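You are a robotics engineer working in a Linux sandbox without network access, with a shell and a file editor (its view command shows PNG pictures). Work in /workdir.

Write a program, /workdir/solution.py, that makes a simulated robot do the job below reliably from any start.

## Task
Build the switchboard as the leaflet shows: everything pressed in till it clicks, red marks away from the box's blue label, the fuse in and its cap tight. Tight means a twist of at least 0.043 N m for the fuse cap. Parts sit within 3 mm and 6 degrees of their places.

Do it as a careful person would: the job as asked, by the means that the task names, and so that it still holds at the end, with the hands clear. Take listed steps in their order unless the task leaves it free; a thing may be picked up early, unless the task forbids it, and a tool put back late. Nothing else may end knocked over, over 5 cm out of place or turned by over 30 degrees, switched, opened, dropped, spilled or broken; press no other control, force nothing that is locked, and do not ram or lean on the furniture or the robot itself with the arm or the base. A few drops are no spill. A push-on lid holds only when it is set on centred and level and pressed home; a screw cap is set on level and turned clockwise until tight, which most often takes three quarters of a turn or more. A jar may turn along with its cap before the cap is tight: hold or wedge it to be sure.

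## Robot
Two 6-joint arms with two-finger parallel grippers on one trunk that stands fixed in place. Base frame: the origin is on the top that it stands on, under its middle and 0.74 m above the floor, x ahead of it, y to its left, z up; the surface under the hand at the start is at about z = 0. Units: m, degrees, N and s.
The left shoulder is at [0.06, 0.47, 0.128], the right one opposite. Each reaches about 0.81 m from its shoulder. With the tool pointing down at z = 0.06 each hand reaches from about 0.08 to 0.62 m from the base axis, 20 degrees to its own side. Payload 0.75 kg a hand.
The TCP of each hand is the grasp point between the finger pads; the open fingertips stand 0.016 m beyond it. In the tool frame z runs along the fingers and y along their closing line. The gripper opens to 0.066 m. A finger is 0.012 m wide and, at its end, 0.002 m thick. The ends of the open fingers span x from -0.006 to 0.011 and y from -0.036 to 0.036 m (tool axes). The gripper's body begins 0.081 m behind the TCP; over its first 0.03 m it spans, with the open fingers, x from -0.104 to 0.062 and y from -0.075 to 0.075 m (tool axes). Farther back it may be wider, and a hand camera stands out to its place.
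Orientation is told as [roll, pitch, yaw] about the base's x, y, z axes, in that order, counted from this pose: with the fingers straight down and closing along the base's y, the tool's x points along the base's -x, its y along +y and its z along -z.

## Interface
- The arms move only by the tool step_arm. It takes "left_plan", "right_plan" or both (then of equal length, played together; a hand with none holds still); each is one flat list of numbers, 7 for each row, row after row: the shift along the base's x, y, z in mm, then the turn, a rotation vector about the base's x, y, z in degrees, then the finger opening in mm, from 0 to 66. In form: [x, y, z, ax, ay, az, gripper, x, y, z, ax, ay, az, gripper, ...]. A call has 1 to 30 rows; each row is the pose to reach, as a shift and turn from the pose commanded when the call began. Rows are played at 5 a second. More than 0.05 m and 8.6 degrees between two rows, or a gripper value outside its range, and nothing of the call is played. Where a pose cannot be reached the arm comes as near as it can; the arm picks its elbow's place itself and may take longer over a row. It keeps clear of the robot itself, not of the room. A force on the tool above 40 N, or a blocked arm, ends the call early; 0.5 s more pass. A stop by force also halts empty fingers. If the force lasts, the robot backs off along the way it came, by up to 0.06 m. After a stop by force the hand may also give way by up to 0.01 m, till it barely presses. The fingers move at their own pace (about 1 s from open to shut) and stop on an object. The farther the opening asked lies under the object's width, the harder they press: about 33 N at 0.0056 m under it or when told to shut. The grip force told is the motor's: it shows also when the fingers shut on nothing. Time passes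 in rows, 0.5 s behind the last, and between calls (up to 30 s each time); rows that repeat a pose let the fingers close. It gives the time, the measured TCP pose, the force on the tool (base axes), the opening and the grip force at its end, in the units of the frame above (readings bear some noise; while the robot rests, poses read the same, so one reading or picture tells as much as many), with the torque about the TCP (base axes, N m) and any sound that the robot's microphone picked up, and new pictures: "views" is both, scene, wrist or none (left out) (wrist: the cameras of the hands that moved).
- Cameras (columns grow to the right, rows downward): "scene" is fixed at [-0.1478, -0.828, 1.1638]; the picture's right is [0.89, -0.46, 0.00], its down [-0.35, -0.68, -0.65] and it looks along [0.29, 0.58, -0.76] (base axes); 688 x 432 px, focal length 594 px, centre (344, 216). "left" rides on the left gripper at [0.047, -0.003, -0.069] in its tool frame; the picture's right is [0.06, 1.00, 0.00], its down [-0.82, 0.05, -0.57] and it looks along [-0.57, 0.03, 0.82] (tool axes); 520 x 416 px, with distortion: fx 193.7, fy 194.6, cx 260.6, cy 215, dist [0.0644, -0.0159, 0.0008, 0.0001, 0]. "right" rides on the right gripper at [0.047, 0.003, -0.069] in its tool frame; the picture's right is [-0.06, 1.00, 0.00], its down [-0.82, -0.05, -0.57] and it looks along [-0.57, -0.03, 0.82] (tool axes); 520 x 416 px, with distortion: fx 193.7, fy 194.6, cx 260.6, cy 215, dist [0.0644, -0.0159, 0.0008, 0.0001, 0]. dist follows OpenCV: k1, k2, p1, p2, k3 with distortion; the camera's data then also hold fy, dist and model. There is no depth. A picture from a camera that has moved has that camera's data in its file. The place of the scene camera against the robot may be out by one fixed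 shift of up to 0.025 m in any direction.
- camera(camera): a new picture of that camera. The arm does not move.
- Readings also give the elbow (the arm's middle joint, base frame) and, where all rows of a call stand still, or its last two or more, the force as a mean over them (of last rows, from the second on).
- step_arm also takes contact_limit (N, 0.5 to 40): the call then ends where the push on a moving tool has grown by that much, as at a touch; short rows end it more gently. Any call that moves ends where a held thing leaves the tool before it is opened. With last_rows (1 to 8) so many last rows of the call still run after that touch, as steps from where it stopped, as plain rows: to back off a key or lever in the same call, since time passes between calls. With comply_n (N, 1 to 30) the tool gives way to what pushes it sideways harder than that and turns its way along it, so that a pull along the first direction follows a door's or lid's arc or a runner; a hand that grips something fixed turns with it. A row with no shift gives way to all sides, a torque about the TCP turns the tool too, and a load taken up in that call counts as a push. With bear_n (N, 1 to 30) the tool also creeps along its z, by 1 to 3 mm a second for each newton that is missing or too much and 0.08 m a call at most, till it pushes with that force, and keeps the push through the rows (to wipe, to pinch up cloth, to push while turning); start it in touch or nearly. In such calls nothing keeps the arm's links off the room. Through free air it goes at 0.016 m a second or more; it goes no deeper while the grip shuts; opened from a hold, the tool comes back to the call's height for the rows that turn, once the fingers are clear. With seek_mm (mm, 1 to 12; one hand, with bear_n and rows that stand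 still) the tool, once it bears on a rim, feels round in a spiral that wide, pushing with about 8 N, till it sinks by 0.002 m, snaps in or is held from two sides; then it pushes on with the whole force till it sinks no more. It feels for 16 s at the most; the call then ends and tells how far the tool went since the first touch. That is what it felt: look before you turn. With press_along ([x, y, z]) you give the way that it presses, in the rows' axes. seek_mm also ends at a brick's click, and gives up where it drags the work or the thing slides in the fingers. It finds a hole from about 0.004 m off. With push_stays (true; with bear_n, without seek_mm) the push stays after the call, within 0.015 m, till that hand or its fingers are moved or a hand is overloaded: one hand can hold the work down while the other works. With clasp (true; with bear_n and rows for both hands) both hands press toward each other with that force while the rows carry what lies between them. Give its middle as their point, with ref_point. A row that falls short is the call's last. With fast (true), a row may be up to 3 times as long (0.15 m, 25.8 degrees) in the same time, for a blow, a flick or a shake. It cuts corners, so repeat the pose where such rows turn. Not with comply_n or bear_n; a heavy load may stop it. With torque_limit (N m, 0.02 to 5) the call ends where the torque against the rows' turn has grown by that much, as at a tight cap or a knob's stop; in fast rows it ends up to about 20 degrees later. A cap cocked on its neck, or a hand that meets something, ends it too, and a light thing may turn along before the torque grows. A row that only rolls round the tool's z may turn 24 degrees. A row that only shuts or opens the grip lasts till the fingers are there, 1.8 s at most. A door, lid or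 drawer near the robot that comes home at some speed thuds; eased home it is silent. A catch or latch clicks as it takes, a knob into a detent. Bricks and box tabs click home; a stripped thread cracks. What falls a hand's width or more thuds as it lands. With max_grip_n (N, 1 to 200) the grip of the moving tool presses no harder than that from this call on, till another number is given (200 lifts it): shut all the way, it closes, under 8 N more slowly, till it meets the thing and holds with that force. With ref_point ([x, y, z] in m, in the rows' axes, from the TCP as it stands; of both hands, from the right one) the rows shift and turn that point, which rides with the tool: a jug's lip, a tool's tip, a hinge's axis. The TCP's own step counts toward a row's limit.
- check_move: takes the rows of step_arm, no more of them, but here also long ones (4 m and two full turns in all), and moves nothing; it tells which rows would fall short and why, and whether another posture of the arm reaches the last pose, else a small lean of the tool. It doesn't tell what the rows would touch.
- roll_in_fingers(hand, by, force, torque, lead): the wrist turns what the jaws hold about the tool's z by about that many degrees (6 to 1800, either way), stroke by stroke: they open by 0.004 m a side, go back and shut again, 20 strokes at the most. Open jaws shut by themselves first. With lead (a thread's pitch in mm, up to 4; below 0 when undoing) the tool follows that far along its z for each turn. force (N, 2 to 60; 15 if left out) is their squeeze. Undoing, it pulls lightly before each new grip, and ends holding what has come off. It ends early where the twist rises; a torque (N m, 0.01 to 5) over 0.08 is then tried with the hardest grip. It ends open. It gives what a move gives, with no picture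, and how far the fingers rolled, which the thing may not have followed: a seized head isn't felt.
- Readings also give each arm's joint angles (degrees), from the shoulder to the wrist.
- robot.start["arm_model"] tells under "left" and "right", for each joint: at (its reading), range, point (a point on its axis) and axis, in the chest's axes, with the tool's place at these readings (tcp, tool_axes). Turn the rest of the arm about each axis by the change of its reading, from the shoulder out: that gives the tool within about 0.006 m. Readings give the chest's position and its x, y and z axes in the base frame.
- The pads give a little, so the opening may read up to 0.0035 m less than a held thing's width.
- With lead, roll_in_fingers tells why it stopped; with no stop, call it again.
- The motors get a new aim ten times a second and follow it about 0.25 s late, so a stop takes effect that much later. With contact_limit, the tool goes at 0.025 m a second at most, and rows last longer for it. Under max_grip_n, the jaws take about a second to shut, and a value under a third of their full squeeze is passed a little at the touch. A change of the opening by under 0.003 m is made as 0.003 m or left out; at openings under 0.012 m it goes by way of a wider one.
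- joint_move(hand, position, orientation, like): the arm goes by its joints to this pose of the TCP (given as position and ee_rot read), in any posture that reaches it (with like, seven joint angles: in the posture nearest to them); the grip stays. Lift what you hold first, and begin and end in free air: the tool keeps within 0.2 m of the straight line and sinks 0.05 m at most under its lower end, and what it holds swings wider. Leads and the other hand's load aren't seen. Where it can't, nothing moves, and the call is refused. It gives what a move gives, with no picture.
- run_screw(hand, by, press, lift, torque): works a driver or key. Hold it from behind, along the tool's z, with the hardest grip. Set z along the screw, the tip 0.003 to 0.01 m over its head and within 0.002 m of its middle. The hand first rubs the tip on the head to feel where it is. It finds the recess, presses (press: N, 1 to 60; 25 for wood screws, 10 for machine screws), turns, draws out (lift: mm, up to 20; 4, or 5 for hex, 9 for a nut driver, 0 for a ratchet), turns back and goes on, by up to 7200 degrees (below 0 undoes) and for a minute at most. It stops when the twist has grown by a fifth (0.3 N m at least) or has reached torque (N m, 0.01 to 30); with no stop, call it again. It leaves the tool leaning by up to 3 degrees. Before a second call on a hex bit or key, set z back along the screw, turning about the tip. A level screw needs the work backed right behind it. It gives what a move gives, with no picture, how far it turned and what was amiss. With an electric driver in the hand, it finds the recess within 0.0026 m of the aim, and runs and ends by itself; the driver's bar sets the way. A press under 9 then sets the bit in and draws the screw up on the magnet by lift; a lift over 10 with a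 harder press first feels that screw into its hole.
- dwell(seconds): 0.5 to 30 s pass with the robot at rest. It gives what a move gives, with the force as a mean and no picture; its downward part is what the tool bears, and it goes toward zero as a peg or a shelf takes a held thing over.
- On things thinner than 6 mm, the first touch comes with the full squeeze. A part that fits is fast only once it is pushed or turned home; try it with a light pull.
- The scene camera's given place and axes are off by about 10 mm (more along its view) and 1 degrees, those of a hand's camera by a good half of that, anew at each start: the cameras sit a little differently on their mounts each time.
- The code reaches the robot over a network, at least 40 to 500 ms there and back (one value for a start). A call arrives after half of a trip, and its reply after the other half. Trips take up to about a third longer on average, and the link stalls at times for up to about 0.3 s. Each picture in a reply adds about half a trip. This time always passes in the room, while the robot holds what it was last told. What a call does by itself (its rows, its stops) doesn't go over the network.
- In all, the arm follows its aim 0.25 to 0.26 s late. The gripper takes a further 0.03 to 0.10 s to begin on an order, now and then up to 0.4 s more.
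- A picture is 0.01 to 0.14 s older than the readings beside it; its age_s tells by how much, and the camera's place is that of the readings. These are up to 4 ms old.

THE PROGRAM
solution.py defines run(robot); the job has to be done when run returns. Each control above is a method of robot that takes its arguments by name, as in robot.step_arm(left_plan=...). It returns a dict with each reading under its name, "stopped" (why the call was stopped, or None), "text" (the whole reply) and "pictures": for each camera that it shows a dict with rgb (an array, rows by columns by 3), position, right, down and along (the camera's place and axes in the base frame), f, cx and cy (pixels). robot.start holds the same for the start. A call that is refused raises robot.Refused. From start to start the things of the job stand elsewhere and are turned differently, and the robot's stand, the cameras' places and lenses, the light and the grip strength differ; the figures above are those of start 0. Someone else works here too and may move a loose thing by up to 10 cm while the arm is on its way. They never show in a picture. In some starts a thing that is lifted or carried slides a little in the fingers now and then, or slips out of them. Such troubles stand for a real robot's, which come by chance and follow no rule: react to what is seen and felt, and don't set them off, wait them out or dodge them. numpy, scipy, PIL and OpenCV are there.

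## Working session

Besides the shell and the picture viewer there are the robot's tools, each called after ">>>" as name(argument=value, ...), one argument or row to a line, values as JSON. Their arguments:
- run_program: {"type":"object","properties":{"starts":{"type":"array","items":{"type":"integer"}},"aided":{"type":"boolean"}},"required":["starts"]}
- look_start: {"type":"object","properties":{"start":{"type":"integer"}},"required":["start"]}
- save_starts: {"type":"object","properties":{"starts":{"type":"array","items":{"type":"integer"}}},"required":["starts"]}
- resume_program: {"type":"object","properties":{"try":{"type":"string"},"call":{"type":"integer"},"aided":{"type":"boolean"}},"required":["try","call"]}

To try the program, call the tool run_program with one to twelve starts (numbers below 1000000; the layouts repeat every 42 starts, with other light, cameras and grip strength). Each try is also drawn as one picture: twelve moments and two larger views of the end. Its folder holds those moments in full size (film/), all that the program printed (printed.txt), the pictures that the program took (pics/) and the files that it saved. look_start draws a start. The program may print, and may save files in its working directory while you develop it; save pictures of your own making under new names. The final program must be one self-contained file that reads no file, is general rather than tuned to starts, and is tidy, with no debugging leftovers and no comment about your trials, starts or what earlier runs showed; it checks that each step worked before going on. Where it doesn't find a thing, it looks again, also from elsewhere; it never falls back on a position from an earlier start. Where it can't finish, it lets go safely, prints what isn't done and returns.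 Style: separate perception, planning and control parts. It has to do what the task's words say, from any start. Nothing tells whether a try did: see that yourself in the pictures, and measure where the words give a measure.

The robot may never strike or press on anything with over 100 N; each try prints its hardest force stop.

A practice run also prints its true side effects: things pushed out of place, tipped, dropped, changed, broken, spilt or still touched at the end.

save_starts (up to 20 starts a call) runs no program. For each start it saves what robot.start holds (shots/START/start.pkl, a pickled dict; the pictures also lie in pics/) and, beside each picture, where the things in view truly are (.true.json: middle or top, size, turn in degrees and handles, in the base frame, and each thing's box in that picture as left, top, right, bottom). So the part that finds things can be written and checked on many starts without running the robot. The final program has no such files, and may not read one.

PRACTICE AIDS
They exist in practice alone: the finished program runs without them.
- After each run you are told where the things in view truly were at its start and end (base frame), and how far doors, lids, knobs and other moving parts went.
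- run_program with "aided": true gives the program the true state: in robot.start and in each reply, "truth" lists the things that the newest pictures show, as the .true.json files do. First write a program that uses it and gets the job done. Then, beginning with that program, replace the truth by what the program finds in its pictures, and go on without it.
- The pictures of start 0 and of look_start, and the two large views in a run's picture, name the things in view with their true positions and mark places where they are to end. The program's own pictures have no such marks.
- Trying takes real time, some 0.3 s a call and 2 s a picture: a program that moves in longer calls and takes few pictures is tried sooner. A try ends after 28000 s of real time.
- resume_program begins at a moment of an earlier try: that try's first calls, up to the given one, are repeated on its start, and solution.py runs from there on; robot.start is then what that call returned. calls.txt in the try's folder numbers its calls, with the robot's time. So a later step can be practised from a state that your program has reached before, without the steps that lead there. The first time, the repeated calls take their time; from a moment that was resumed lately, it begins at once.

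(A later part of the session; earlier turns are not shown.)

```bash
cd /workdir && cat src/35_world.py
```

```text
# ======================================================================================================
# Perception: the map of the things, and the arms' errors
# ======================================================================================================

def spread(shifts, turns):
    """A covariance from standard deviations in mm and degrees."""
    return np.diag(np.r_[np.broadcast_to(shifts, 3), np.broadcast_to(turns, 3) * DEG] ** 2.0)


def turned(covariance, rotation):
    """A covariance in its parent's axes, told in those of a frame that is turned so."""
    both_parts = np.kron(np.eye(2), rotation[:3, :3].T)
    return both_parts @ covariance @ both_parts.T


# An arm's errors: its joints' zeros, the flex of joints 2 to 5, the pose of its base and that of its hand.
ARM_DOUBT = np.r_[np.array([1.2, 1.2, 1, 2.2, 2.2, 3, 0.12, 0.12, 0.4, 0.4]) * DEG,
                  5, 5, 4, np.full(3, 0.9 * DEG), 0.8, 0.5, 0.8, np.full(3, 0.3 * DEG)]
ARM_DRIFT = np.r_[np.array([0.01, 0.01, 0.01, 0.02, 0.02, 0.02]) * DEG, np.zeros(4), 0.05, 0.05, 0.05, np.zeros(9)]
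HAND_OFFSET = np.array([0.9, 0, 0.6, 0, -0.2 * DEG, 0])
PICTURE_NOISE = spread(0.15, 0.07)
SLIDE, TUMBLE = spread((4, 0.7, 4), (2, 10, 2)), spread((3, 3, 5), (10, 10, 6))
NUDGE = spread((1.5, 1.5, 0.2), (0.3, 0.3, 3))
SURE, MOST_VOTES = 60, 150


def ways_round(turns, height=None):
    """The ways in which a part fits its own outline: turned about its axis and, given its height, end for end."""
    ways = planar(0, 0, np.arange(turns) * 2 * np.pi / turns)
    return ways if height is None else np.concatenate([ways, ways @ rigid(turn(np.pi * Y), height * Z)])


# Kinds that share an outline, and the ways round in which they fit it.
LOOKALIKES = {kind: (kinds, ways) for kinds, ways in (
    (NARROW, ways_round(2)), (WIDE, ways_round(4)), (['knob'], ways_round(18, 16.1)), (['fuse cap'], ways_round(1, 17.8)),
    (['box'], ways_round(2)), (['frame'], ways_round(1)), (['fuse'], ways_round(1)), (['block'], ways_round(1))) for kind in kinds}
# What a patch of colour may be: its classes, its height, its least and greatest area, and the kinds.
CLUES = [((WHITE,), 22, 110, 4200, ('fuse holder', 'regulator')), ((WARM,), 10, 500, 3800, ('frame', 'block')),
         ((DARK, SLATE, RED), 12, 170, 1300, ('knob', 'fuse cap')), ((WHITE,), 4, 50, 330, ('fuse',))]


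class Thing:
    """A part. Its pose is told from its parent: the table (None), another thing, or a hand."""

    def __init__(self, kind, cells, fallen):
        self.kind, self.cells = kind, cells
        self.pose, self.parent, self.seen_in, self.best_fit, self.fallen = np.eye(4), None, None, 0.0, fallen
        self.kinds, self.ways = LOOKALIKES[kind]
        self.way, self.ever_fallen, self.failed_grips = 0, fallen, 0
        self.forget_votes()

    @property
    def shape(self):
        return SHAPES[self.kind]

    @property
    def kind_margin(self):
        best = np.sort(self.votes.max(1))
        return best[-1] - best[-2] if len(best) > 1 else np.inf

    @property
    def turn_margin(self):
        votes = self.votes[self.kinds.index(self.kind)]
        unlike = (self.ways[:, 2, 2] < 0) | (self.ways[:, 1, 1] < 0.2) & (self.shape.turns == 1)
        return votes[self.way] - votes[unlike].max(initial=-np.inf)

    @property
    def certainty(self):
        return min(self.kind_margin, self.turn_margin)

    def forget_votes(self):
        self.votes = np.zeros((len(self.kinds), 1)) - 1000 * (self.ways[:, 2, 2] < 0) * (not self.fallen)

    def ballot(self, view, seen, others):
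        """How far each kind and way round falls behind the best in one picture, where the thing is seen so."""
        support = variant_support(view, [(SHAPES[kind], seen @ way) for kind in self.kinds for way in self.ways], others)
        support -= support.max()
        return MOST_VOTES * np.tanh(support / MOST_VOTES).reshape(self.votes.shape)


class World:
    """One Kalman filter over the arms' errors and the things' poses, fed by the hand cameras."""

    def __init__(self):
        count = len(ARM_DOUBT)
        self.errors = {hand: np.r_[np.zeros(count - 6), HAND_OFFSET] for hand in HANDS}
        self.arm_cells = {hand: np.arange(count) + count * k for k, hand in enumerate(HANDS)}
        self.covariance = np.diag(np.tile(ARM_DOUBT, 2) ** 2)
        self.mounts, self.things, self.box = dict(CAMERA_MOUNT), [], None
        self.last_loss, self.riddles, self.fuse_in_block = None, [], True

    def hand_pose(self, hand, joints, errors=None):
        """Where the hand truly is at these joint readings."""
        errors = self.errors[hand] if errors is None else errors
        flex = np.zeros(errors.shape[:-1] + (6,))
        flex[..., 1:5] = errors[..., 6:10]
        pose = chain(hand, joints + errors[..., :6] + flex * gravity_load(hand, joints))[0]
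        return self._base(hand, errors) @ pose @ twist(errors[..., 16:])

    def joints_for(self, hand, poses):
        """The joint readings at which the hand is truly at these poses."""
        errors = self.errors[hand]
        joints = solve_joints(hand, inverse(self._base(hand, errors)) @ poses @ inverse(twist(errors[16:]))) - errors[:6]
        return joints - np.r_[0, errors[6:10], 0] * gravity_load(hand, joints)

    @staticmethod
    def _base(hand, errors):
        return shift(SHOULDER[hand]) @ twist(errors[..., 10:16]) @ shift(-SHOULDER[hand])

    def camera(self, view):
        return self.hand_pose(view.hand, view.joints) @ self.mounts[view.hand]

    def pose_of(self, thing):
        """The pose on the table of a thing that isn't held."""
        return thing.pose if thing.parent is None else self.pose_of(thing.parent) @ thing.pose

    def standing(self):
        return [thing for thing in self.things if thing.parent not in HANDS]

    def add(self, kind, pose, covariance=None, parent=None, fallen=False):
        taken = {thing.cells[0] for thing in self.things}
        first = next(cell for cell in itertools.count(2 * len(ARM_DOUBT), 6) if cell not in taken)
        self.covariance = np.pad(self.covariance, (0, max(0, first + 6 - len(self.covariance))))
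        thing = Thing(kind, np.arange(first, first + 6), fallen)
        self.things.append(thing)
        self.put(thing, pose, covariance, parent, fallen)
        return thing

    def put(self, thing, pose, covariance=None, parent=None, fallen=False):
        """Starts a thing's pose anew. The covariance is in the parent's axes; by default it lies on the table."""
        if covariance is None:
            covariance = spread((25, 25, 0.25), (0.4, 0.4, 25))
        thing.pose, thing.parent, thing.fallen = pose, parent, fallen
        self.covariance[thing.cells] = self.covariance[:, thing.cells] = 0
        self.loosen(thing, covariance)

    def loosen(self, thing, covariance):
        free = np.r_[np.ones(5), 1 if thing.shape.turns < 12 else 0.01]
        self.covariance[np.ix_(thing.cells, thing.cells)] += turned(covariance, thing.pose) * np.outer(free, free)

    def remove(self, thing):
        self.things = [other for other in self.things if thing not in (other, other.parent)]

    def lose(self, thing, place):
        self.remove(thing)
        self.last_loss = place * (1, 1, 0)

    def empty_blocks(self):
        """From now on, no fuse is supposed to stand in what looks like its block."""
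        self.fuse_in_block = False
        self.things = [thing for thing in self.things if thing.parent not in self.things or thing.parent.kind != 'block']

    def forget_certainty(self):
        """Keeps the estimates but not the trust in them, so that the first pictures can be weighed again."""
        self.covariance[:] = 0
        for cells in self.arm_cells.values():
            self.covariance[cells, cells] = ARM_DOUBT ** 2
        self.put(self.box, self.box.pose, spread((25, 25, 0.05), (0.03, 0.03, 10)))

    def in_camera(self, view, thing):
        if thing.parent == view.hand:
            return inverse(self.mounts[view.hand]) @ thing.pose
        return inverse(self.camera(view)) @ self.pose_of(thing)

    def scene(self, view, without=()):
        """The things and the robot's footings as (shape, pose in the camera's frame) pairs."""
        back = inverse(self.camera(view))
        return [(thing.shape, self.in_camera(view, thing) if thing.parent == view.hand else back @ self.pose_of(thing))
                for thing in self.things if thing not in without and thing.parent in (view.hand, None, *self.things)
                ] + [(shape, back @ pose) for shape, pose in FOOTINGS]

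    def _sensitivity(self, view, thing, seen):
        """How a thing's pose in the camera's frame goes with the filter's state, and the noise beside that."""
        slope = np.zeros((6, len(self.covariance)))
        slope[:, thing.cells] = np.eye(6)
        distance = norm(apply(seen, thing.shape.middle))
        blur, sight = distance / view.focal[0], unit(apply(seen, thing.shape.middle)) @ seen[:3, :3]
        noise = spread(0.05 + 0.15 * blur, (0.04 + 0.25 * blur) / thing.shape.radius / DEG)
        noise[:3, :3] += np.outer(sight, sight) * (0.25 * blur * distance / thing.shape.radius) ** 2
        if thing.parent not in HANDS:
            if thing.parent is not None:
                slope[:, thing.parent.cells] = adjoint(inverse(thing.pose))
            errors = self.errors[view.hand]
            nudged = self.hand_pose(view.hand, view.joints, errors + 1e-5 * np.eye(len(errors)))
            moves = untwist(inverse(self.hand_pose(view.hand, view.joints)) @ nudged).T / 1e-5
            lever = adjoint(inverse(self.mounts[view.hand] @ seen))
            slope[:, self.arm_cells[view.hand]] = -lever @ moves
            noise += lever @ PICTURE_NOISE @ lever.T
        return slope, noise

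    def doubt(self, view, thing):
        """The covariance of a thing's pose in the camera's frame."""
        slope, noise = self._sensitivity(view, thing, self.in_camera(view, thing))
        return slope @ self.covariance @ slope.T + 2 * noise

    def _correct(self, view, thing, fit):
        expected = self.in_camera(view, thing)
        slope, noise = self._sensitivity(view, thing, expected)
        shared = self.covariance @ slope.T
        gain = np.linalg.inv(np.eye(6) + fit.information @ (slope @ shared + noise))
        change = shared @ gain @ (fit.information @ untwist(inverse(expected) @ fit.pose) + fit.pull)
        self.covariance -= shared @ gain @ fit.information @ shared.T
        self.covariance = (self.covariance + self.covariance.T) / 2
        for hand, cells in self.arm_cells.items():
            self.errors[hand] = self.errors[hand] + change[cells]
        for other in self.things:
            other.pose = other.pose @ twist(change[other.cells])
        thing.seen_in, thing.best_fit = view, max(thing.best_fit, fit.score)

    def _vote(self, view, thing, fit, others):
        """Weighs the kinds and ways round that a thing may have. Where it takes over another, it tells the turn."""
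        if thing.certainty > 3 * MOST_VOTES:
            return None
        thing.votes += thing.ballot(view, fit.pose, others)
        if thing.votes.max() < thing.votes[thing.kinds.index(thing.kind), thing.way] + 0.5:
            return None
        kind, thing.way = np.unravel_index(thing.votes.argmax(), thing.votes.shape)
        spin = thing.ways[thing.way]
        thing.kind, thing.pose, thing.ways = thing.kinds[kind], thing.pose @ spin, inverse(spin) @ thing.ways
        change = adjoint(inverse(spin))
        self.covariance[thing.cells] = change @ self.covariance[thing.cells]
        self.covariance[:, thing.cells] = self.covariance[:, thing.cells] @ change.T
        return spin

    def measure(self, view, thing, guess=None, search=None):
        """Fits a thing where it is expected, or at a guess. Where that holds, the filter learns from it."""
        others, up = self.scene(view, [thing]), self.camera(view)[2, :3]
        if guess is None:
            guess = self.in_camera(view, thing)
        fit = EdgeFit(view, thing.shape, guess, self.doubt(view, thing) if search is None else search, others, up)
        if fit.score > 0.3:
            spin = self._vote(view, thing, fit, others) if thing.parent is None else None
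            if spin is not None:
                nearby = turned(spread(1, (1, 1, 8 if thing.kind == 'knob' else 1)), np.eye(3))
                fit = EdgeFit(view, thing.shape, fit.pose @ spin, nearby, others, up)
        likeness = Likeness(view, thing.shape, fit.pose, others)
        found = (fit.score > 0.45 and likeness.inside > 0.12 and fit.score + likeness.inside / 2 > 0.8
                 and fit.length > (12 if thing.kind == 'fuse' else 25))
        note('   measure', thing.kind, found, 'score', fit.score, 'len', int(fit.length), 'in', likeness.inside, 'shown', likeness.shown, 'd', untwist(inverse(self.in_camera(view, thing)) @ fit.pose) / [1, 1, 1, DEG, DEG, DEG]) if VERBOSE or not found else 0  #D
        if found:
            askew = mark_angle(view, fit.pose, thing.parent in HANDS) if thing.kind == 'knob' else None
            if askew is not None:
                note('   mark', askew / DEG, untwist(inverse(self.in_camera(view, thing)) @ fit.pose)[5] / DEG + askew / DEG)  #D
                fit.turn_by(askew)
            self._correct(view, thing, fit)
        return found

    def face_is_right(self, part):
        """Whether the last picture of a part in the box bears out its kind and the side of its mark."""
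        view = part.seen_in
        votes = part.ballot(view, self.in_camera(view, part), self.scene(view, [part]))
        note('  face', part.kind, votes.round().tolist(), part.way)  #D
        return votes[part.kinds.index(part.kind), part.way] > -SURE

    def measure_contents(self, view):
        """Measures the parts in the box that are in view. Tells whether most are where they should be."""
        parts = [part for part in self.things if part.parent is self.box
                 and Likeness(view, part.shape, self.in_camera(view, part), self.scene(view, [part])).shown > 0.2]
        return sum(self.measure(view, part) for part in parts) > max(len(parts) / 2, 1)

    def track(self, view, thing):
        """Measures a held part, which may have slid, or a fallen one, which may lie tilted.

        It is taken to do so only where that fits the picture clearly better.
        """
        self.loosen(thing, spread(0.1, 0.1))
        guess, others, up = self.in_camera(view, thing), self.scene(view, [thing]), self.camera(view)[2, :3]
        play, known = TUMBLE if thing.fallen else SLIDE, self.doubt(view, thing)
        still, *moved = (EdgeFit(view, thing.shape, guess, known + scale * turned(play, thing.pose), others, up)
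                         for scale in (0, 0.1, 1))
        best = max(moved, key=lambda fit: fit.score)
        if best.score < 0.72 or best.score < still.score + 0.08 + 0.4 * (1 - best.score):
            return self.measure(view, thing)
        note('   SLID', thing.kind, thing.fallen, still.score, best.score, mm(inverse(guess) @ best.pose))  #D
< truncated lines 275-278 >
...:
        view.hide_fingers(self.mounts[view.hand])
        cells = self.arm_cells[view.hand]
        self.covariance[cells, cells] += ARM_DRIFT ** 2

    def sweep(self, view, reach=420, lost=None):
        """Checks all loose things in a picture, drops those that are gone and adds those that are new.

        Parts like a lost kind may rest in any way.
        """
        doubted = []
        for thing in sorted(self.things, key=lambda thing: -thing.shape.radius):
            if thing.parent is not None or thing not in self.things:
                continue
            seen = self.in_camera(view, thing)
            if norm(seen[:3, 3]) > reach + 2 * thing.shape.radius or apply(seen, thing.shape.corners)[:, 2].max() < 50:
                continue
            likeness = Likeness(view, thing.shape, seen, self.scene(view, [thing]))
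            if likeness.shown < {'box': 0.06, 'frame': 0.25}.get(thing.kind, 0.7):
                continue
            if (self.track if thing.fallen else self.measure)(view, thing) or thing is self.box:
                continue
            if likeness.bare > 0.75:
                note('  gone', thing.kind, thing.pose[:3, 3])  #D
                self.lose(thing, thing.pose[:3, 3])
                continue
            self.loosen(thing, NUDGE)
            if likeness.inside < 0.6 or not self.measure(view, thing):
                doubted.append(thing)
        self.discover(view, doubted, reach, lost)

    def unexplained(self, view, without=()):
        """The pixels' classes, with -1 where a known thing or a finger shows."""
        mask = np.zeros(view.labels.shape, np.uint8)
        for shape, pose in self.scene(view, without)[:-len(FOOTINGS)]:
            for corners in shape.solids:
                corners = apply(pose, corners)
                if corners[:, 2].min() > 10:
                    cv2.fillConvexPoly(mask, cv2.convexHull(np.rint(view.project(corners)).astype(np.int32)), 1)
        return np.where((cv2.dilate(mask, np.ones((5, 5), np.uint8)) > 0) | view.hidden, -1, view.labels)

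    def patches(self, view, labels, classes, height, reach):
        """The patches of these classes on the table: each one's middle, area, share of table round it, and
        whether it is cut off by a finger or the picture's edge."""
        camera, out_of_sight = self.camera(view), np.pad(view.hidden[2:-2, 2:-2], 2, constant_values=True)
        mask = cv2.morphologyEx(np.isin(labels, classes).astype(np.uint8), cv2.MORPH_OPEN, np.ones((2, 2), np.uint8))
        numbers = ndimage.label(mask)[0]
        for number, area in enumerate(ndimage.find_objects(numbers), 1):
            area = tuple(slice(max(part.start - 6, 0), part.stop + 6) for part in area)
            patch = numbers[area] == number
            if patch.sum() < 25:
                continue
            rays = view.rays(np.argwhere(patch)[:, ::-1] + (area[1].start, area[0].start)) @ camera[:3, :3].T
            depth = (camera[2, 3] - height) / np.maximum(-rays[:, 2], 0.05)
            middle = np.average(camera[:3, 3] + rays * depth[:, None], axis=0, weights=depth ** 3)
            ring = labels[area][ndimage.binary_dilation(patch, iterations=5) & ~patch]
            cut = out_of_sight[area][ndimage.binary_dilation(patch, iterations=2)].sum() > 8
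            distance = norm(middle - camera[:3, 3])
            if distance < min(reach, 2.2 * (camera[2, 3] - height)) and -90 < middle[0] < 740:
                yield middle, (depth ** 3).sum() / (camera[2, 3] - height) / view.focal.prod(), np.mean(ring <= TABLE), cut

    def discover(self, view, doubted, reach, lost):
        labels = self.unexplained(view, doubted)
        fallen = [*(LOOKALIKES[lost][0] if lost else ()), *(kind for thing in doubted if thing.ever_fallen for kind in thing.kinds)]
        for classes, height, least, most, kinds in CLUES[:None if lost == 'fuse' else -1]:
            for seed, area, free, cut in list(self.patches(view, labels, classes, height, reach)):
                room = min(norm(seed[:2] - base) - radius for base, radius in FEET)
                if not least < area < most or free < 0.25 or room < 0:
                    continue
                self.riddles += [seed] if room > 15 else []
                if cut and 'frame' not in kinds:
                    continue
                camera = self.camera(view)
                options = [match_template(view, labels, camera, SHAPES[kind], rest, seed, 8 + SHAPES[kind].radius / 2)
                           + (kind,) for kind in kinds for rest in likely_rests(kind, kind in fallen)]
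                options.sort(key=lambda option: -option[0])
                for worth, pose, kind in options[:2]:
                    if worth > max(0.5 * least, 0.75 * options[0][0]) and self._adopt(view, kind, pose, doubted, kind in fallen):
                        labels = self.unexplained(view, doubted)
                        break

    def _adopt(self, view, kind, pose, doubted, fallen):
        """Takes a guessed thing into the map if its edges and colours bear it out."""
        camera, shape, others = self.camera(view), SHAPES[kind], self.scene(view, doubted)
        search = turned(spread((2.5, 2.5, 1.5), (0.7, 0.7, 170 / shape.radius)), pose)
        fit = EdgeFit(view, shape, inverse(camera) @ pose, search, others, camera[2, :3])
        likeness = Likeness(view, shape, fit.pose, others)
        middle = apply(camera @ fit.pose, shape.middle)
        clashes = [thing for thing in self.standing() if thing.kind != 'frame' != kind
                   and thing.shape.distance(apply(inverse(self.pose_of(thing)), middle)) < 0.4 * min(shape.high - shape.low)
                   or thing.kind == 'frame' == kind and norm(self.pose_of(thing)[:3, 3] - middle) < 40]
        good = (fit.score > 0.5 and likeness.inside > 0.55 and fit.score + likeness.inside > 1.3
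                and likeness.around > 0.6 and likeness.shown > (0.55 if kind == 'frame' else 0.85))
        note('  adopt?', kind, good, middle.round(), 'score', fit.score, 'in', likeness.inside, 'around', likeness.around, 'shown', likeness.shown, len(clashes)) if VERBOSE or good else 0  #D
        if not good or any(thing not in doubted for thing in clashes):
            return False
        for thing in clashes:
            self.remove(thing)
        thing = self.add(kind, pose, fallen=fallen)
        if not self.measure(view, thing, fit.pose, search / 4):
            self.remove(thing)
            return False
        if kind == 'block' and self.fuse_in_block:
            self.add('fuse', FUSE_IN_BLOCK, spread(0.5, 1.5), thing)
        return True

    def gaps_about(self, place, cell=2.0):
        """A function that tells how far points near a place are from the table and the things; below zero inside them."""
        corner, size = place * (1, 1, 0) - (170, 170, 5), np.array([171, 171, 56])
        points = lattice(*map(np.arange, size)) * cell + corner
        solid = points[:, 2] < 0
        for shape, pose in [(thing.shape, self.pose_of(thing)) for thing in self.standing()] + FOOTINGS:
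            if norm(pose[:2, 3] - place[:2]) < 200 + shape.radius:
                local = apply(inverse(pose), points)
                near = np.flatnonzero(((local > shape.low) & (local < shape.high)).all(1))
                solid[near] |= shape.gap(local[near]) < 0
        solid = solid.reshape(size)
        gaps = cell * np.where(solid, 0.5 - ndimage.distance_transform_edt(solid), ndimage.distance_transform_edt(~solid) - 0.5)
        return lambda some: gaps[tuple(np.moveaxis(np.clip(np.rint((some - corner) / cell).astype(int), 0, size - 1), -1, 0))]

    def guess_fallen(self, views, kind, place, over_table):
        """The best pose for a part that lies anyhow near a place, on or against other things, or None."""
        fallen_case(self, views, (kind, place))  #D
        shape, gaps, random = SHAPES[kind], self.gaps_about(place), np.random.default_rng(0)
        places = random.uniform((-130, -130, 0), (130, 130, 95), (400000, 3)) + place * (1, 1, 0)
        places = places[(gaps(places) > 0) & (gaps(places) < min(1.5 * shape.radius, 40)) & over_table(places)]
        if len(views) < 3 or len(places) < 1000:
            return None
        backdrops = [Backdrop(view, self.camera(view), self.scene(view), over_table) for view in views]
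        poses, worths = fit_to_backdrops(backdrops, shape, places, gaps, random)
        if kind in ('knob', 'fuse cap'):
            level = np.concatenate([shape.rests[:1], planar(0, 0, np.arange(0, 180, 22.5) * DEG) @ shape.rests[1]])
            level = rigid(level[:, :3, :3], apply(poses[worths.argmax()], shape.middle)) @ shift(-shape.middle)
            poses, worths = np.concatenate([poses, level]), np.r_[worths, np.full(len(level), worths.max())]
        search = spread(1, 50 / shape.radius)
        edges = np.mean([[EdgeFit(view, shape, inverse(self.camera(view)) @ pose, search, self.scene(view), self.camera(view)[2, :3]).score
                          for pose in poses] for view in views[-5:]], 0)
        best = np.argmax(edges + np.minimum(worths, 1) / 3)
        note('  FALLEN?', kind, len(views), worths[best], edges[best], 'middle', apply(poses[best], shape.middle), 'tilt', np.arccos(poses[best, 2, 2]) / DEG)  #D
        return poses[best] if worths[best] > 0.05 and edges[best] > 0.35 else None

    def add_fallen(self, kind, pose, views):
        """Takes a fallen part into the map if most of these pictures bear it out."""
        if SHAPES[kind].turns == 12:
            pose = pose @ planar(0, 0, heading(-pose[2, :3]))
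        if kind == 'frame' and pose[2, 2] < 0:
            pose = pose @ FRAME_OVER
        thing = self.add(kind, pose, spread(1.5, 100 / SHAPES[kind].radius), fallen=True)
        if sum(self.track(view, thing) for view in views) <= len(views) / 2 or thing.best_fit < 0.75:
            self.remove(thing)

    def open_riddles(self):
        """The places where patches were seen that no known thing explains, those seen most often first."""
        seeds, places = np.reshape(self.riddles, (-1, 3)), []
        for thing in self.standing():
            seeds = seeds[thing.shape.distance(apply(inverse(self.pose_of(thing)), seeds)) > 12]
        while len(seeds):
            near = norm(seeds[:, None] - seeds) < 20
            group = near[near.sum(1).argmax()]
            places.append(seeds[group].mean(0))
            seeds = seeds[norm(seeds - places[-1]) > 45]
        return places

    def refind_box(self, view):
        """Looks for the box, with all that is in it, round where it was."""
        parts = [thing for thing in self.things if self.box in (thing, thing.parent)]
        camera, before = self.camera(view), self.box.pose
        shape = Shape([(paint, apply(inverse(before) @ self.pose_of(part), corners)) for part in parts
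                       for paint, corners in zip(part.shape.paints, part.shape.solids)], [], spacing=3.0)
        labels = np.where(view.hidden, -1, view.labels)
        pose = match_template(view, labels, camera, shape, np.eye(4), before[:3, 3], 110)[1]
        pose = pose @ planar(0, 0, np.pi * (pose[:3, 0] @ before[:3, 0] < 0))
        fit = EdgeFit(view, shape, inverse(camera) @ pose, spread((5, 5, 3), (1, 1, 3)), [], camera[2, :3])
        note('  refind', fit.score, mm(inverse(before) @ pose))  #D
        if fit.score < 0.55:
            return False
        self.put(self.box, pose, spread((15, 15, 0.05), (0.03, 0.03, 8)))
        for thing in self.things:
            if thing.parent is None and thing is not self.box and self.box.shape.distance(apply(inverse(pose), thing.pose[:3, 3])) < 5:
                self.remove(thing)
        return self.measure(view, self.box, fit.pose, spread(1, 0.5))

    def find_box(self, view):
        """The best fit of the box to the greatest patch of its plate's colour, as (worth, pose), or None."""
        labels = np.where(view.hidden, -1, view.labels)
        patches = [patch for patch in self.patches(view, labels, (SLATE,), PLATE_TOP, 600)
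                   if 4000 < patch[1] < 35000 and 60 < patch[0][0] < 600]
        if patches:
            seed = max(patches, key=lambda patch: patch[1])[0]
            return match_template(view, labels, self.camera(view), SHAPES['box'], np.eye(4), seed, 50)

    def fix_box(self, view, pose):
        """Fits the box from a rough pose in this picture. Neighbouring fits are tried, as its slots repeat."""
        camera, shape = self.camera(view), SHAPES['box']
        others = self.scene(view, [thing for thing in self.things if self.box in (thing, thing.parent)])
        search = spread((5, 5, 8), (3, 3, 3))
        fits = [EdgeFit(view, shape, inverse(camera) @ pose @ planar(x, 0, yaw), search, others, camera[2, :3])
                for x, yaw in ((0, 0), (-12, 0), (12, 0), (0, np.pi))[:3 if self.box else 4]]
        best = max(fits, key=lambda fit: fit.score)
        note('  fix_box', [round(float(f.score), 2) for f in fits])  #D
        if best.score < 0.55:
            return False
        if self.box is None:
            flat = camera @ best.pose
            self.box = self.add('box', planar(*flat[:2, 3], heading(flat[:, 0])), spread((40, 40, 0.05), (0.03, 0.03, 15)))
        return self.measure(view, self.box, best.pose, spread(1, 0.5))


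FEET = [(np.zeros(2), 55)] + [(SHOULDER[hand][:2], 100) for hand in HANDS]


def likely_rests(kind, fallen):
    """The ways of resting that look different: those in which parts are laid out, or all."""
    rests = SHAPES[kind].rests
    if kind == 'fuse':
        return rests[1:]
    if len(rests) == 6:
        return [rests[k] for k in ((0, 1, 3, 5) if fallen else (0, 1) if kind in NARROW else (0,))]
    return rests[:2 if fallen else 1]


def learn_world(world, views):
    """Finds the box, learns the arms' errors from it, and then maps the other things."""
    for view in views:
        world.prepare(view)
    guesses = [(*guess, view) for view in views for guess in [world.find_box(view)] if guess]
    guesses.sort(key=lambda guess: -guess[0])
    good = []
    for worth, pose, view in guesses:
        if world.box is not None:
            if sum(other.hand == view.hand for other in good) > 1:
                pose = world.box.pose
            else:
                pose = world.find_box(view)[1]
                pose = pose @ planar(0, 0, np.pi * (pose[:3, 0] @ world.box.pose[:3, 0] < 0))
                if norm(pose[:3, 3] - world.box.pose[:3, 3]) > 110 or pose[:3, 0] @ world.box.pose[:3, 0] < 0.9:
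                    continue
        if worth > 6000 and world.fix_box(view, pose):
            good.append(view)
    if {view.hand for view in good} != set(HANDS):
        return False
    seen = [world.in_camera(view, world.box) for view in good]
    world.forget_certainty()
    for view, guess in zip(good, seen):
        world.measure(view, world.box, guess, spread(2, 1))
    return True
```

```bash
cd /workdir && cat dev/t69.py; sed -n 1,130p src/30_vision.py; grep -n "fuse" src/40_planning.py src/20_parts.py
```

```text
import pickle,sys,numpy as np,cv2; sys.path.insert(0,'/workdir')
from solution import *
O=pickle.load(open('/tmp/neck.pkl','rb'))
res=[]
for o in O:
    M=o['M']; c=apply(M,NECK_TOP*Z); s=194/c[2]*14
    def pr(p):
        q=apply(M,p); return (q[...,:2]/q[...,2:]-c[:2]/c[2])*194*48/s+48
    def light(p): return cv2.remap(o['crop'].mean(2),pr(p).astype(np.float32),None,cv2.INTER_LINEAR)
    ang=heading(inverse(M)[:3,3])+np.linspace(-110,110,12)*DEG
    pts=np.stack([np.cos(ang),np.sin(ang),0*ang],-1)[:,None]*np.array([0,1,3.5,4,4.5,5,5.5])[:,None]+NECK_TOP*Z
    l=light(pts); res.append((o['plug'],o['el'],l[:,:2].mean()/l[:,2:].min(1).max(),o['run'],o['k'],l[:,:2].mean()))
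for plug in (1,0):
    for lo,hi in ((0,50),(50,68),(68,91)):
        v=sorted(r[2] for r in res if r[0]==plug and lo<=r[1]<hi); print(plug,lo,hi,len(v),np.round(v[:12] if plug else v[-22:],2),np.median(v).round(2) if v else '')
print([(r[3],r[4],round(r[1]),round(r[2],2)) for r in res if r[0] and r[2]<1.5])
print([(r[3],r[4],round(r[1]),round(r[2],2)) for r in res if not r[0] and r[2]>1.1])
# ======================================================================================================
# Perception: single pictures
# ======================================================================================================

TABLE_COLOUR = np.array(PAINT['table'][1], float)
# How far a pixel's class (columns) speaks for the class that is expected there (rows).
SUPPORT = np.array([[1.0, -0.5, -0.3, -0.5, -1.0, -1.0, -1.0],
                    [-1.0, 1.0, -0.6, 0.0, -0.6, -0.6, -0.6],
                    [-1.0, -0.4, 1.0, 0.8, -0.2, -0.6, -0.6],
                    [-1.0, 0.1, 0.0, 1.0, -0.6, -0.6, -0.6],
                    [-1.0, -0.2, 0.0, -0.6, 1.0, 0.3, -0.6],
                    [-1.0, -0.3, -0.3, -0.3, 0.3, 3.0, -0.6],
                    [-0.3, -0.6, -0.3, -0.6, -0.6, -0.6, 1.5]], np.float32)
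# The tones that the paints of each class show on a side and on a top, and their scatter.
PAINT_TONES = {WHITE: ((0.25, 0.22, 0.08), (0.75, 0.22, 0.08), (0.25, 0.08, 0.08)),
               DARK: ((-0.95, 0.18, 0.2), (-0.5, 0.18, 0.2), (0.38, 0.1, 0.11)),
               WARM: ((-0.1, 0.42, -0.45), (0.3, 0.4, -0.35), (0.35, 0.12, 0.2)),
               RED: ((-0.3, 0.9, 0), (0, 0.9, 0), (0.4, 0.3, 0.15)), GREEN: ((-0.3, -0.45, -0.4), (0, -0.45, -0.4), (0.4, 0.2, 0.2))}


class View:
    """A hand camera's picture, with the arm's readings beside it.

    It is white-balanced on the table, whose hue is taken from this and the camera's earlier pictures (casts).
    """

    def __init__(self, picture, hand, joints, opening, casts=()):
        self.hand, self.joints, self.opening = hand, joints, opening
        self.focal = np.array([picture['f'], picture.get('fy', picture['f'])])
        self.centre = np.array([picture['cx'], picture['cy']])
        self.lens = np.array(picture.get('dist', np.zeros(5)), float)
        raw = picture['rgb'].astype(np.float32) + 1
        self.size = np.array(raw.shape[1::-1])
        small = cv2.resize(raw, None, fx=0.25, fy=0.25, interpolation=cv2.INTER_AREA).reshape(-1, 3)
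        hues, lit = small / small[:, 1:2], small[:, 1] > 38
        greenness = np.where(lit & (hues[:, 0] < 1) & (hues[:, 2] > 0.7), -np.log(hues[:, 0] * hues[:, 2]) / 2, -1)
        self.cast = np.median(hues[greenness > np.percentile(greenness, 93) - 0.05], 0)
        cast = np.median([self.cast, *casts], 0)
        table = lit & (np.abs(hues - cast).max(1) < 0.05)
        level = np.median(small[table, 1]) if table.mean() > 0.02 else 85
        self.image = raw * (TABLE_COLOUR / cast / level).astype(np.float32)
        self.labels = classify(self.image)
        self.hidden = np.zeros(raw.shape[:2], bool)

    def project(self, points):
        """Pixels of points in the camera's frame."""
        x, y = np.moveaxis(points[..., :2] / np.maximum(points[..., 2:], 1e-3), -1, 0)
        r2 = np.minimum(x * x + y * y, 3.5)
        k1, k2, p1, p2 = self.lens[:4]
        gain = 1 + r2 * (k1 + r2 * k2)
        return np.stack([x * gain + 2 * p1 * x * y + p2 * (r2 + 2 * x * x),
                         y * gain + 2 * p2 * x * y + p1 * (r2 + 2 * y * y)], -1) * self.focal + self.centre

    def rays(self, pixels):
        rays = np.ones(np.shape(pixels)[:-1] + (3,))
        rays[..., :2] = (pixels - self.centre) / self.focal
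        for _ in range(4):
            rays[..., :2] += (pixels - self.project(rays)) / self.focal / 1.05
        return rays

    def sample(self, pixels):
        return cv2.remap(self.image, pixels.astype(np.float32), None, cv2.INTER_LINEAR,
                         borderMode=cv2.BORDER_REPLICATE)

    def label_at(self, points, labels=None):
        """The class that shows where these points of the camera's frame lie; -1 where the picture doesn't tell."""
        pixels = np.rint(self.project(points)).astype(int)
        inside = (points[..., 2] > 10) & ((pixels > 2) & (pixels < self.size - 3)).all(-1)
        column, row = np.moveaxis(pixels * inside[..., None], -1, 0)
        return np.where(inside & ~self.hidden[row, column], (self.labels if labels is None else labels)[row, column], -1)

    def hide_fingers(self, mount):
        mask = np.zeros(self.hidden.shape, np.uint8)
        edge = np.array([TIP_FRONT + EDGE_FRONT * back for back in (42, 30, 15, 0)]
                        + [TIP_REAR + EDGE_REAR * back for back in (0, 25, 50, 65)]) + self.opening / 2 * Y
        for side in both(1):
            pixels = self.project(apply(inverse(mount), edge * (1, side, 1)))
            out, bottom = self.centre[0] + side * self.size[0], 2 * self.size[1]
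            outline = [(out, pixels[0, 1] - 12), pixels[0] - (0, 6), *pixels[1:], (pixels[-1, 0], bottom), (out, bottom)]
            cv2.fillPoly(mask, [np.rint(outline).astype(np.int32)], 1)
        self.hidden = cv2.dilate(mask, np.ones((7, 7) if self.opening > 10 else (3, 3), np.uint8)) > 0


def tones(image):
    """How much lighter, rosier and bluer than the table each pixel is."""
    red, green, blue = np.log(cv2.GaussianBlur(image, (0, 0), 0.7) / TABLE_COLOUR.astype(np.float32)).transpose(2, 0, 1)
    return (red + green + blue) / 3, red - green, blue - green


def classify(image):
    light, rosy, bluish = tones(image)
    labels = np.full(light.shape, TABLE, np.int8)
    labels[(rosy > 0.11) & (light > -0.2)] = WHITE
    labels[light > 0.42] = WHITE
    labels[(rosy > 0.08) & (bluish > 0.14) & (light < 0.35)] = SLATE
    labels[(light < -0.7) | ((light < -0.33) & (rosy > 0.11))] = DARK
    labels[(rosy > 0.15) & (bluish < -0.2) & (light > -0.8)] = WARM
    labels[(rosy > 0.62) & (bluish > -0.25) & (light > -0.8)] = RED
    labels[(rosy < -0.25) & (bluish < -0.2) & (light > -0.8)] = GREEN
    return labels


def render(scene, rays):
    """What the rays meet of the (shape, pose in the camera's frame) pairs: depth, item, class and normal."""
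    depth, item = np.full(len(rays), np.inf), np.full(len(rays), -1)
    label, colour, normal = np.full(len(rays), TABLE), np.tile(TABLE_COLOUR, (len(rays), 1)), np.zeros((len(rays), 3))
    directions = unit(rays)
    for index, (shape, pose) in enumerate(scene):
        middle = apply(pose, shape.middle)
        near = np.flatnonzero(middle @ middle - (directions @ middle) ** 2 < shape.radius ** 2)
        if len(near):
            far, solid, facing = shape.cast(inverse(pose)[:3, 3], rays[near] @ pose[:3, :3])
            front = far < depth[near]
            hit = near[front]
            depth[hit], item[hit], normal[hit] = far[front], index, facing[front] @ pose[:3, :3].T
            label[hit], colour[hit] = shape.classes[solid[front]], shape.colours[solid[front]]
    return depth, item, label, colour, normal


def edge_normals(view, points, steps):
    """Pixels of edge points, the edges' normals there, and the steps' lengths in pixels."""
    pixels = view.project(points)
    along = (view.project(points + 0.05 * steps) - pixels) / 0.05
    return pixels, unit(along)[:, ::-1] * (-1, 1), norm(along)


def visible_edges(view, shape, pose, others, up):
    """The edge points that should show, and the change of colour expected across each."""
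    toward = inverse(pose)[:3, 3] - shape.points
    index = np.flatnonzero(((shape.sides * toward[:, None]).sum(-1) > 0).any(1))
src/40_planning.py:53:    'fuse cap': Grips(round_pinches(11, 18.3, 5) + round_pinches(9, 18.3, 1.5, 4)[::2]),
src/40_planning.py:54:    'fuse': Grips(round_pinches(26, 6, 2) + [((0, 0, z), Y, 6, -2, 4) for z in (6, 26)])})
src/40_planning.py:241:        if thing.kind == 'fuse':
src/20_parts.py:14:NARROW = ('switch', 'fuse holder', 'pilot light', 'bell push')
src/20_parts.py:146:    'fuse holder': module_shape(False, [('dark', rod(5.9, (30, 35.2)))], turns=2),
src/20_parts.py:158:    'fuse cap': Shape([('dark', rod(9.15, (0.1, 17.8))), ('black', rod(6.8, (0, 1), sides=12))], ROUND_RESTS, turns=12),
src/20_parts.py:159:    'fuse': Shape([('steel', rod(3, (0, 5), sides=12)), ('white', rod(3, (5, 27), sides=12)),
src/20_parts.py:173:    ('fuse holder', -2.5, -ROW), ('pilot light', -1.5, -ROW), ('switch', -0.5, -ROW),
src/20_parts.py:177:# In their modules' frames: the seat of the knob and of the fuse cap, the fuse's seat, and the tops of neck and shaft.
```

```bash
cd /workdir && sed -n 1,300p src/40_planning.py
```

```text
# ======================================================================================================
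# Planning
# ======================================================================================================

HOVER, JAW_ROOM = 40.0, 14.0
LEAFLET_SLOPE = 1.42


class Grips:
    """Ways to pinch a part: the tool's poses in the part's frame, the widths, and what speaks against each.

    A pinch is its middle, the closing line, the width, how far the tips reach past the middle, and its cost.
    Sheltered ones lie under an overhang, and can't be reached from the part's top.
    """

    def __init__(self, pinches, sheltered=()):
        poses, widths, costs = [], [], []
        for number, (middle, closing, width, depth, cost) in enumerate([*pinches, *sheltered]):
            first = X if abs(closing[2]) > 0.9 else -Z
            for across in (closing, -closing):
                along = turn(np.arange(48)[:, None] * 7.5 * DEG * across) @ first
                if number >= len(pinches):
                    along = along[along[:, 2] > -0.1]
                rotation = np.stack([np.cross(across, along), np.broadcast_to(across, along.shape), along], -1)
                poses += list(rigid(rotation, middle + depth * along) @ shift(-TIP))
                widths += [width] * len(along)
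                costs += [cost] * len(along)
        self.poses, self.widths, self.costs = np.array(poses), np.array(widths), np.array(costs)


def module_grips(kind):
    half, top = SHAPES[kind].high[0], min(SHAPES[kind].high[2], 34)
    pinches = [((0, 0, 26.5), Y, 45, 6, 0), ((0, 0, 26.5), X, 2 * half, 3.5, 1)]
    pinches += [((0, y, 26.5), X, 2 * half, 3.5, 5) for y in both(17)]
    if kind in WIDE:
        pinches += [((x, 0, 26.5), Y, 45, 5, 5) for x in both(17)]
    else:
        pinches += [((0, y, top / 2), Z, top, 5, 4 + abs(y) / 5) for y in (0, -14, 14)]
    return Grips(pinches, [((0, 0, 11), Y, 38.2, 6, 2)] + [((0, y, 9), X, 2 * half - 3.4, 3.5, 8) for y in both(11)])


def round_pinches(height, width, depth, cost=0):
    return [((0, 0, height), turn(angle * DEG * Z) @ X, width, depth, cost) for angle in range(0, 180, 15)]


GRIPS = {kind: module_grips(kind) for kind in NARROW + WIDE}
GRIPS.update({
    'frame': Grips([((x, 0, 4), Y, 58.6, depth, abs(x) / 20 + cost) for x in (0, -25, 25, -50, 50)
                    for depth, cost in ((2.6, 0), (1.5, 5), (-0.5, 9))]
                   + [((x, y, 4), Y, 6.4, 2, 14) for x in (0, -40, 40) for y in both(26.1)]
                   + [((x, 0, 4), X, 6.3, depth, cost) for x in both(70.85) for depth, cost in ((2, 14), (-1.5, 18))]),
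    'knob': Grips(round_pinches(9, 24.8, 4.5) + round_pinches(8, 24.8, 1, 4)[::2]),
    'fuse cap': Grips(round_pinches(11, 18.3, 5) + round_pinches(9, 18.3, 1.5, 4)[::2]),
    'fuse': Grips(round_pinches(26, 6, 2) + [((0, 0, z), Y, 6, -2, 4) for z in (6, 26)])})
TURNING_GRIPS = Grips([((0, 0, 12), Y, 18.3, 5.5, 0)]).poses[np.r_[0:5, 44:48]]
TURNING_STEP = 8 * DEG

# Parts are pressed with the shut fingertips, a frame with a fingertip on each long rim.
TIP_POKES, RIM_POKES = Grips(round_pinches(0, 0, 0)), Grips([((0, 0, 0), Y, 51, 0, 0)])


def hand_outline():
    """Points on a hand, with how they spread as the jaws open, the room they want and the least they need."""
    points, spreads = [], []
    for back in (0, 5, 11, 19, 30, 44, 60, 78):
        for x in np.linspace(TIP_REAR[0] + EDGE_REAR[0] * back, TIP_FRONT[0] + EDGE_FRONT[0] * back, 2 + back // 25):
            for y in (0, JAW_ROOM / 2 + 2 + EDGE_FRONT[1] * back):
                points += [(x, side * y, TIP[2] - back) for side in both(1)]
                spreads += both(0.5)
    body = lattice(np.linspace(-104, 62, 9), np.linspace(-75, 75, 9), (-81, -115))
    rim = (np.abs(body[:, 0] + 21) > 82) | (np.abs(body[:, 1]) > 74)
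    body = body[rim | ((body[:, 2] > -90) & (np.arange(len(body)) % 4 == 0))]
    points = np.concatenate([points, body, lattice([64], (-22, 0, 22), [-57]), rod(45, (-150, -190, -230), sides=8)])
    spreads = np.pad(spreads, (0, len(points) - len(spreads)))
    back = np.minimum(TIP[2] - points[:, 2], 96)
    return points, spreads, 3.5 + 0.25 * back, 0.7 + 0.04 * back


OUTLINE, OUTLINE_SPREAD, ROOM_WANTED, ROOM_NEEDED = hand_outline()


def hand_points(poses, widths):
    """The outlines of hands at these poses, their jaws about things of these widths."""
    return apply(poses, OUTLINE) + (np.reshape(widths, (-1, 1)) * OUTLINE_SPREAD)[..., None] * poses[:, None, :3, 1]


def off_the_table(poses, widths, most=9):
    """Hand poses, raised as far as they need to be to keep clear of the table."""
    lack = (ROOM_NEEDED + 0.3 - hand_points(poses, widths)[..., 2]).max(1, initial=0)
    return shift(np.minimum(lack, most)[:, None] * Z) @ poses


class Relief:
    """How high the unknown things on the table may be, from the lines of sight that end on the bare table."""

    CELL, CORNER, SIZE = 8.0, np.array([-240.0, -840, 0]), (145, 211, 46)
    LEVELS = np.array([0, 8, 16, 28, 40, 56, 72, 96, 120, 152, 184, 224, 264, 304])

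    def __init__(self):
        self.places = lattice(*[np.arange(count) for count in self.SIZE[:2]]) * self.CELL + self.CORNER[:2]
        self.heights = np.full(len(self.places), 330.0)
        self.bare = np.zeros(len(self.places), bool)
        self.distances, self.sides, self.open = np.full(self.SIZE, 100.0), (-500, 500), np.ones(self.SIZE[:2], bool)

    def carve(self, view, camera):
        table = cv2.erode((view.labels == TABLE).astype(np.uint8), np.ones((4, 4), np.uint8)).astype(np.int8)
        near = norm(self.places - camera[:2, 3]) < 2.2 * camera[2, 3]
        for level in self.LEVELS[self.LEVELS < camera[2, 3] - 20]:
            cells = np.flatnonzero(near & (self.heights > level))
            points = np.c_[self.places[cells], np.full(len(cells), level)]
            steep = norm(points[:, :2] - camera[:2, 3]) < 3 * (camera[2, 3] - level)
            free = cells[steep & (view.label_at(apply(inverse(camera), points), table) == 1)]
            self.heights[free], self.bare[free] = level, self.bare[free] | (level == 0)

    def update(self, world):
        """Leaves out what is known by its shape, and what lies beside the table, and works out the distances."""
        flat, grid = np.pad(self.places, ((0, 0), (0, 1))), self.SIZE[:2]
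        for thing in world.standing():
            pose = world.pose_of(thing)
            gaps = thing.shape.distance(apply(inverse(pose), flat + apply(pose, thing.shape.middle)[2] * Z))
            self.heights[gaps < 20], self.bare[gaps < 8] = 0, True
        for middle, radius in FEET:
            self.heights[norm(self.places - middle) < radius + 25] = 0
        heights = ndimage.grey_opening(self.heights.reshape(grid), (2, 2))
        bare, ahead = ndimage.binary_opening(self.bare.reshape(grid)), self.places[:, 0].reshape(grid)
        covered = ~bare & (ndimage.uniform_filter1d(1.0 * bare, 15, axis=0, origin=-7) < 0.2) & (ahead > 400)
        foot = ndimage.median_filter(np.where(covered, ahead, np.inf).min(0), 5)
        heights = np.where(ahead >= foot, np.minimum(LEAFLET_SLOPE * (ahead - foot + self.CELL), 330), heights)
        sides = np.flatnonzero(bare.sum(0) > 25)
        self.sides = sides[[0, -1]] * self.CELL + self.CORNER[1]
        heights[:, :sides[0] + 3] = heights[:, sides[-1] - 2:] = heights[ahead < FEET[1][0][0]] = 0
        solid = np.arange(self.SIZE[2]) * self.CELL < heights[..., None]
        self.distances = ndimage.distance_transform_edt(~solid) * self.CELL
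        table = ndimage.binary_opening(bare & (ahead < foot), np.ones((4, 4)))
        self.open = ndimage.binary_erosion(ndimage.binary_closing(table, np.ones((8, 8))), np.ones((5, 5)))

    def cells(self, points):
        cells = np.clip(np.rint((points - self.CORNER) / self.CELL).astype(int), 0, np.array(self.SIZE) - 1)
        return cells[..., 0], cells[..., 1], cells[..., 2]

    def distance(self, points):
        return self.distances[self.cells(points)]

    def over_table(self, points):
        """Whether points are over the table's open part, where nothing but the job's things has been."""
        return self.open[self.cells(points)[:2]]


class Carry:
    """One carry of a part: with which hand and grip, and to where."""

    def __init__(self, hand, grip, width, target, final, cost):
        self.hand, self.grip, self.width, self.target, self.final, self.cost = hand, grip, width, target, final, cost


class Planner:
    """Chooses grips, places to set things down, viewpoints, and the ways between."""

    def __init__(self, world):
        self.world, self.relief = world, Relief()

    def gaps(self, points, without=(), horizon=30):
        """How far points are from the things and the robot's own posts, up to a horizon."""
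        flat = points.reshape(-1, 3)
        gaps = np.minimum(self.relief.distance(flat), horizon)
        x, y, z = np.array(flat.T, np.float32)
        for middle, radius in POSTS:
            near = np.flatnonzero((x < middle[0] + radius + horizon) & (np.abs(y - middle[1]) < radius + horizon))
            gaps[near] = np.minimum(gaps[near], norm(flat[near, :2] - middle) - radius)
        low = np.flatnonzero(z < 80 + horizon)
        x, y, z = x[low], y[low], z[low]
        for shape, pose in FOOTINGS:
            near = low[(x < pose[0, 3] + shape.high[0] + horizon) & (np.abs(y - pose[1, 3]) < shape.high[1] + horizon)]
            gaps[near] = np.minimum(gaps[near], shape.gap(flat[near] - pose[:3, 3]))
        for thing in self.world.standing():
            if thing not in without:
                pose = self.world.pose_of(thing)
                corners = apply(pose, thing.shape.corners)
                least, most = (corners.min(0) - horizon).tolist(), (corners.max(0) + horizon).tolist()
                near = low[(x > least[0]) & (x < most[0]) & (y > least[1]) & (y < most[1]) & (z < most[2])]
                local = apply(inverse(pose), flat[near])
                distance = thing.shape.distance(local)
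                if thing.parent is not None:
                    distance[distance < 4] = np.maximum(distance[distance < 4], thing.shape.gap(local[distance < 4]).clip(max=4))
                gaps[near] = np.minimum(gaps[near], distance)
        return gaps.reshape(points.shape[:-1])

    def crowding(self, poses, widths, without=()):
        """For hand poses, how much room is lacking: 0 with all that is wanted, 1 with just what is needed."""
        points = hand_points(poses, widths)
        crowding = ((ROOM_WANTED - points[..., 2]) / (ROOM_WANTED - ROOM_NEEDED)).max(1, initial=0)
        fit = crowding <= 1
        lack = (ROOM_WANTED - self.gaps(points[fit], without)) / (ROOM_WANTED - ROOM_NEEDED)
        crowding[fit] = np.maximum(crowding[fit], lack.max(1, initial=0))
        return crowding

    def room_cost(self, poses, widths, without=()):
        crowding = self.crowding(poses, widths, without)
        return np.where(crowding > 1, np.inf, 5 * crowding ** 2)

    def strain(self, hand, poses):
        """How near poses are to the joints' stops, the end of the arm's reach and the straight wrist; 1 is too near."""
        joints = self.world.joints_for(hand, poses) / DEG
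        spare = np.minimum(joints - JOINT_RANGE[:, 0] / DEG, JOINT_RANGE[:, 1] / DEG - joints).min(-1)
        return np.stack([(18 - spare) / 13, (50 - joints[..., 2]) / 26, (35 - joints[..., 4]) / 22]).clip(0)

    def posture_cost(self, hand, poses):
        strain = self.strain(hand, poses)
        return np.where(strain.max(0) > 1, np.inf, 3 * (strain ** 2).sum(0))

    def in_the_open(self, place):
        """Whether a place is on our side of the table, and clear of everything tall."""
        return self.relief.sides[0] < place[1] < SHOULDER['left'][1] + 30 and self.relief.distance(place + 70 * Z) > 24

    def staging_places(self, thing):
        """Free spots on the table, spread over each arm's side and the ground that both can reach."""
        spots = lattice(np.arange(120, 521, 20), np.arange(-500, 501, 20), [12])
        room = np.min([self.gaps(spots, [thing], 90), *((spots[:, 1:2] - self.relief.sides) * (1, -1) - 40).T], 0)
        reach = np.array([norm(spots[:, :2] - SHOULDER[hand][:2]) for hand in HANDS])
        chosen = []
        for wish, count in ((-np.maximum(reach.max(0) - 560, 0), 8), (-np.abs(reach[0] - 380) / 4, 6),
                            (-np.abs(reach[1] - 380) / 4, 6)):
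            worth = np.where(room > 25, room + 0.6 * wish, -np.inf)
            for _ in range(count):
                for spot in chosen:
                    worth[norm(spots - spot) < 50] = -np.inf
                if np.isfinite(worth.max()):
                    chosen.append(spots[worth.argmax()])
        return chosen

    def staging_poses(self, thing):
        """Groups of poses to set a part down in: upright, or as it rests now, or on the way between."""
        rests = thing.shape.rests
        up = -thing.pose[2, :3] if thing.parent in HANDS else self.world.pose_of(thing)[2, :3]
        if thing.kind == 'knob':
            level = thing.pose[1, :3] if thing.parent in HANDS else np.cross(Z, up)
            rests = [rests[0], rests[1] @ planar(0, 0, round(-3 - heading(level) / (30 * DEG)) * 30 * DEG), rests[2]]
        now = np.argmax([rest[2, :3] @ up for rest in rests])
        useful = {0, now, *((1, 2) if now == 5 or thing.parent in HANDS else (1,) if now == 2 and len(rests) == 3 else ())}
        useful &= set(range(len(rests)))
        if thing.kind == 'fuse':
            useful = [1]
        yaws = np.arange(0, 360, 30) * DEG
        return [planar(x, y, yaws) @ rests[k] for x, y, _ in self.staging_places(thing) for k in useful]

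    def next_carry(self, thing, goals, goal_costs, allowed, width=None, host=None):
        """The first of the cheapest series of carries that brings a part to one of the goals, or None.

        Without goals it is to stand upright anywhere. A held part, of this width, keeps its grip for now.
        """
        grips, held = GRIPS[thing.kind], thing.parent in HANDS
        tools, widths, grip_costs = grips.poses, grips.widths, grips.costs
        if held:
            tools, widths = np.concatenate([tools, [inverse(thing.pose)]]), np.r_[widths, width]
            grip_costs = np.r_[grip_costs, np.inf]
        groups = [np.eye(4)[None] if held else self.world.pose_of(thing)[None], np.reshape(goals, (-1, 4, 4))]
        groups += self.staging_poses(thing)
        places, group = np.concatenate(groups), np.repeat(np.arange(len(groups)), [len(g) for g in groups])
        lean = np.arccos(np.clip(-places[:, 2, :3] @ tools[:, :3, 2].T, -1, 1))
        level = np.abs(places[:, 2, :3] @ tools[:, :3, 1].T) < np.where(np.isfinite(grip_costs) & (group > 0)[:, None], 0.15, 0.6)
        place, tool = np.nonzero((lean < 56 * DEG) & level & (group >= held)[:, None])
        poses = places[place] @ tools[tool]
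        cost = np.full((len(places), 2, len(tools)), np.inf, np.float32)
        for side, hand in enumerate(HANDS):
            within = norm(poses[:, :3, 3] - HAND_LENGTH * poses[:, :3, 2] - SHOULDER[hand]) < 625
            cost[place[within], side, tool[within]] = (
                self.posture_cost(hand, shift(HOVER * Z) @ poses[within])
                + (lean[place, tool] / DEG / np.where(group[place] == 1, 13, 45))[within] ** 2)
        ends = np.full(len(places), np.inf)
        ends[group == 1] = goal_costs
        if not len(goals):
            ends[(group > 1) & (places[:, 2, 2] > 0.99)] = 0
        checked, asked = set(), set()
        while True:
            steps, total = self._cheapest_carries(cost, ends, grip_costs, HANDS.index(thing.parent) if held else None)
            if not steps:
                return None
            unchecked = {group[index] for index, _, _ in steps} - checked
            for number in unchecked:
                members = np.flatnonzero(group == number)
                index, tool = np.nonzero(np.isfinite(cost[members]).any(1))
                poses, as_held = places[members[index]] @ tools[tool], np.isinf(grip_costs[tool])
                poses[as_held] = off_the_table(poses[as_held], widths[tool][as_held])
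                cost[members[index], :, tool] += self.room_cost(poses, widths[tool], [thing, host])[:, None]
                if number > 1:
                    points = apply(places[members], thing.shape.points[::6])
                    room = self.gaps(points, [thing]).min(1)
                    cost[members] += np.where(room < 8, np.inf, (np.maximum(30 - room, 0) / 12) ** 2)[:, None, None]
            checked |= unchecked
            if unchecked:
                continue
            for index, side, tool in set(steps) - asked:
                asked.add((index, side, tool))
                if not allowed(HANDS[side], places[index] @ tools[tool], widths[tool]):
                    cost[index, side, tool] = np.inf
            if all(np.isfinite(cost[step]) for step in steps):
                index, side, tool = steps[0 if held else 1]
                note('  plan', thing.kind, total, [(HANDS[s][0], int(group[i]), int(lean[i, t] / DEG), round(float(cost[i, s, t]), 1)) for i, s, t in steps], len(checked), len(asked))  #D
                return Carry(HANDS[side], tools[tool], widths[tool], places[index], group[index] == 1, total)
```

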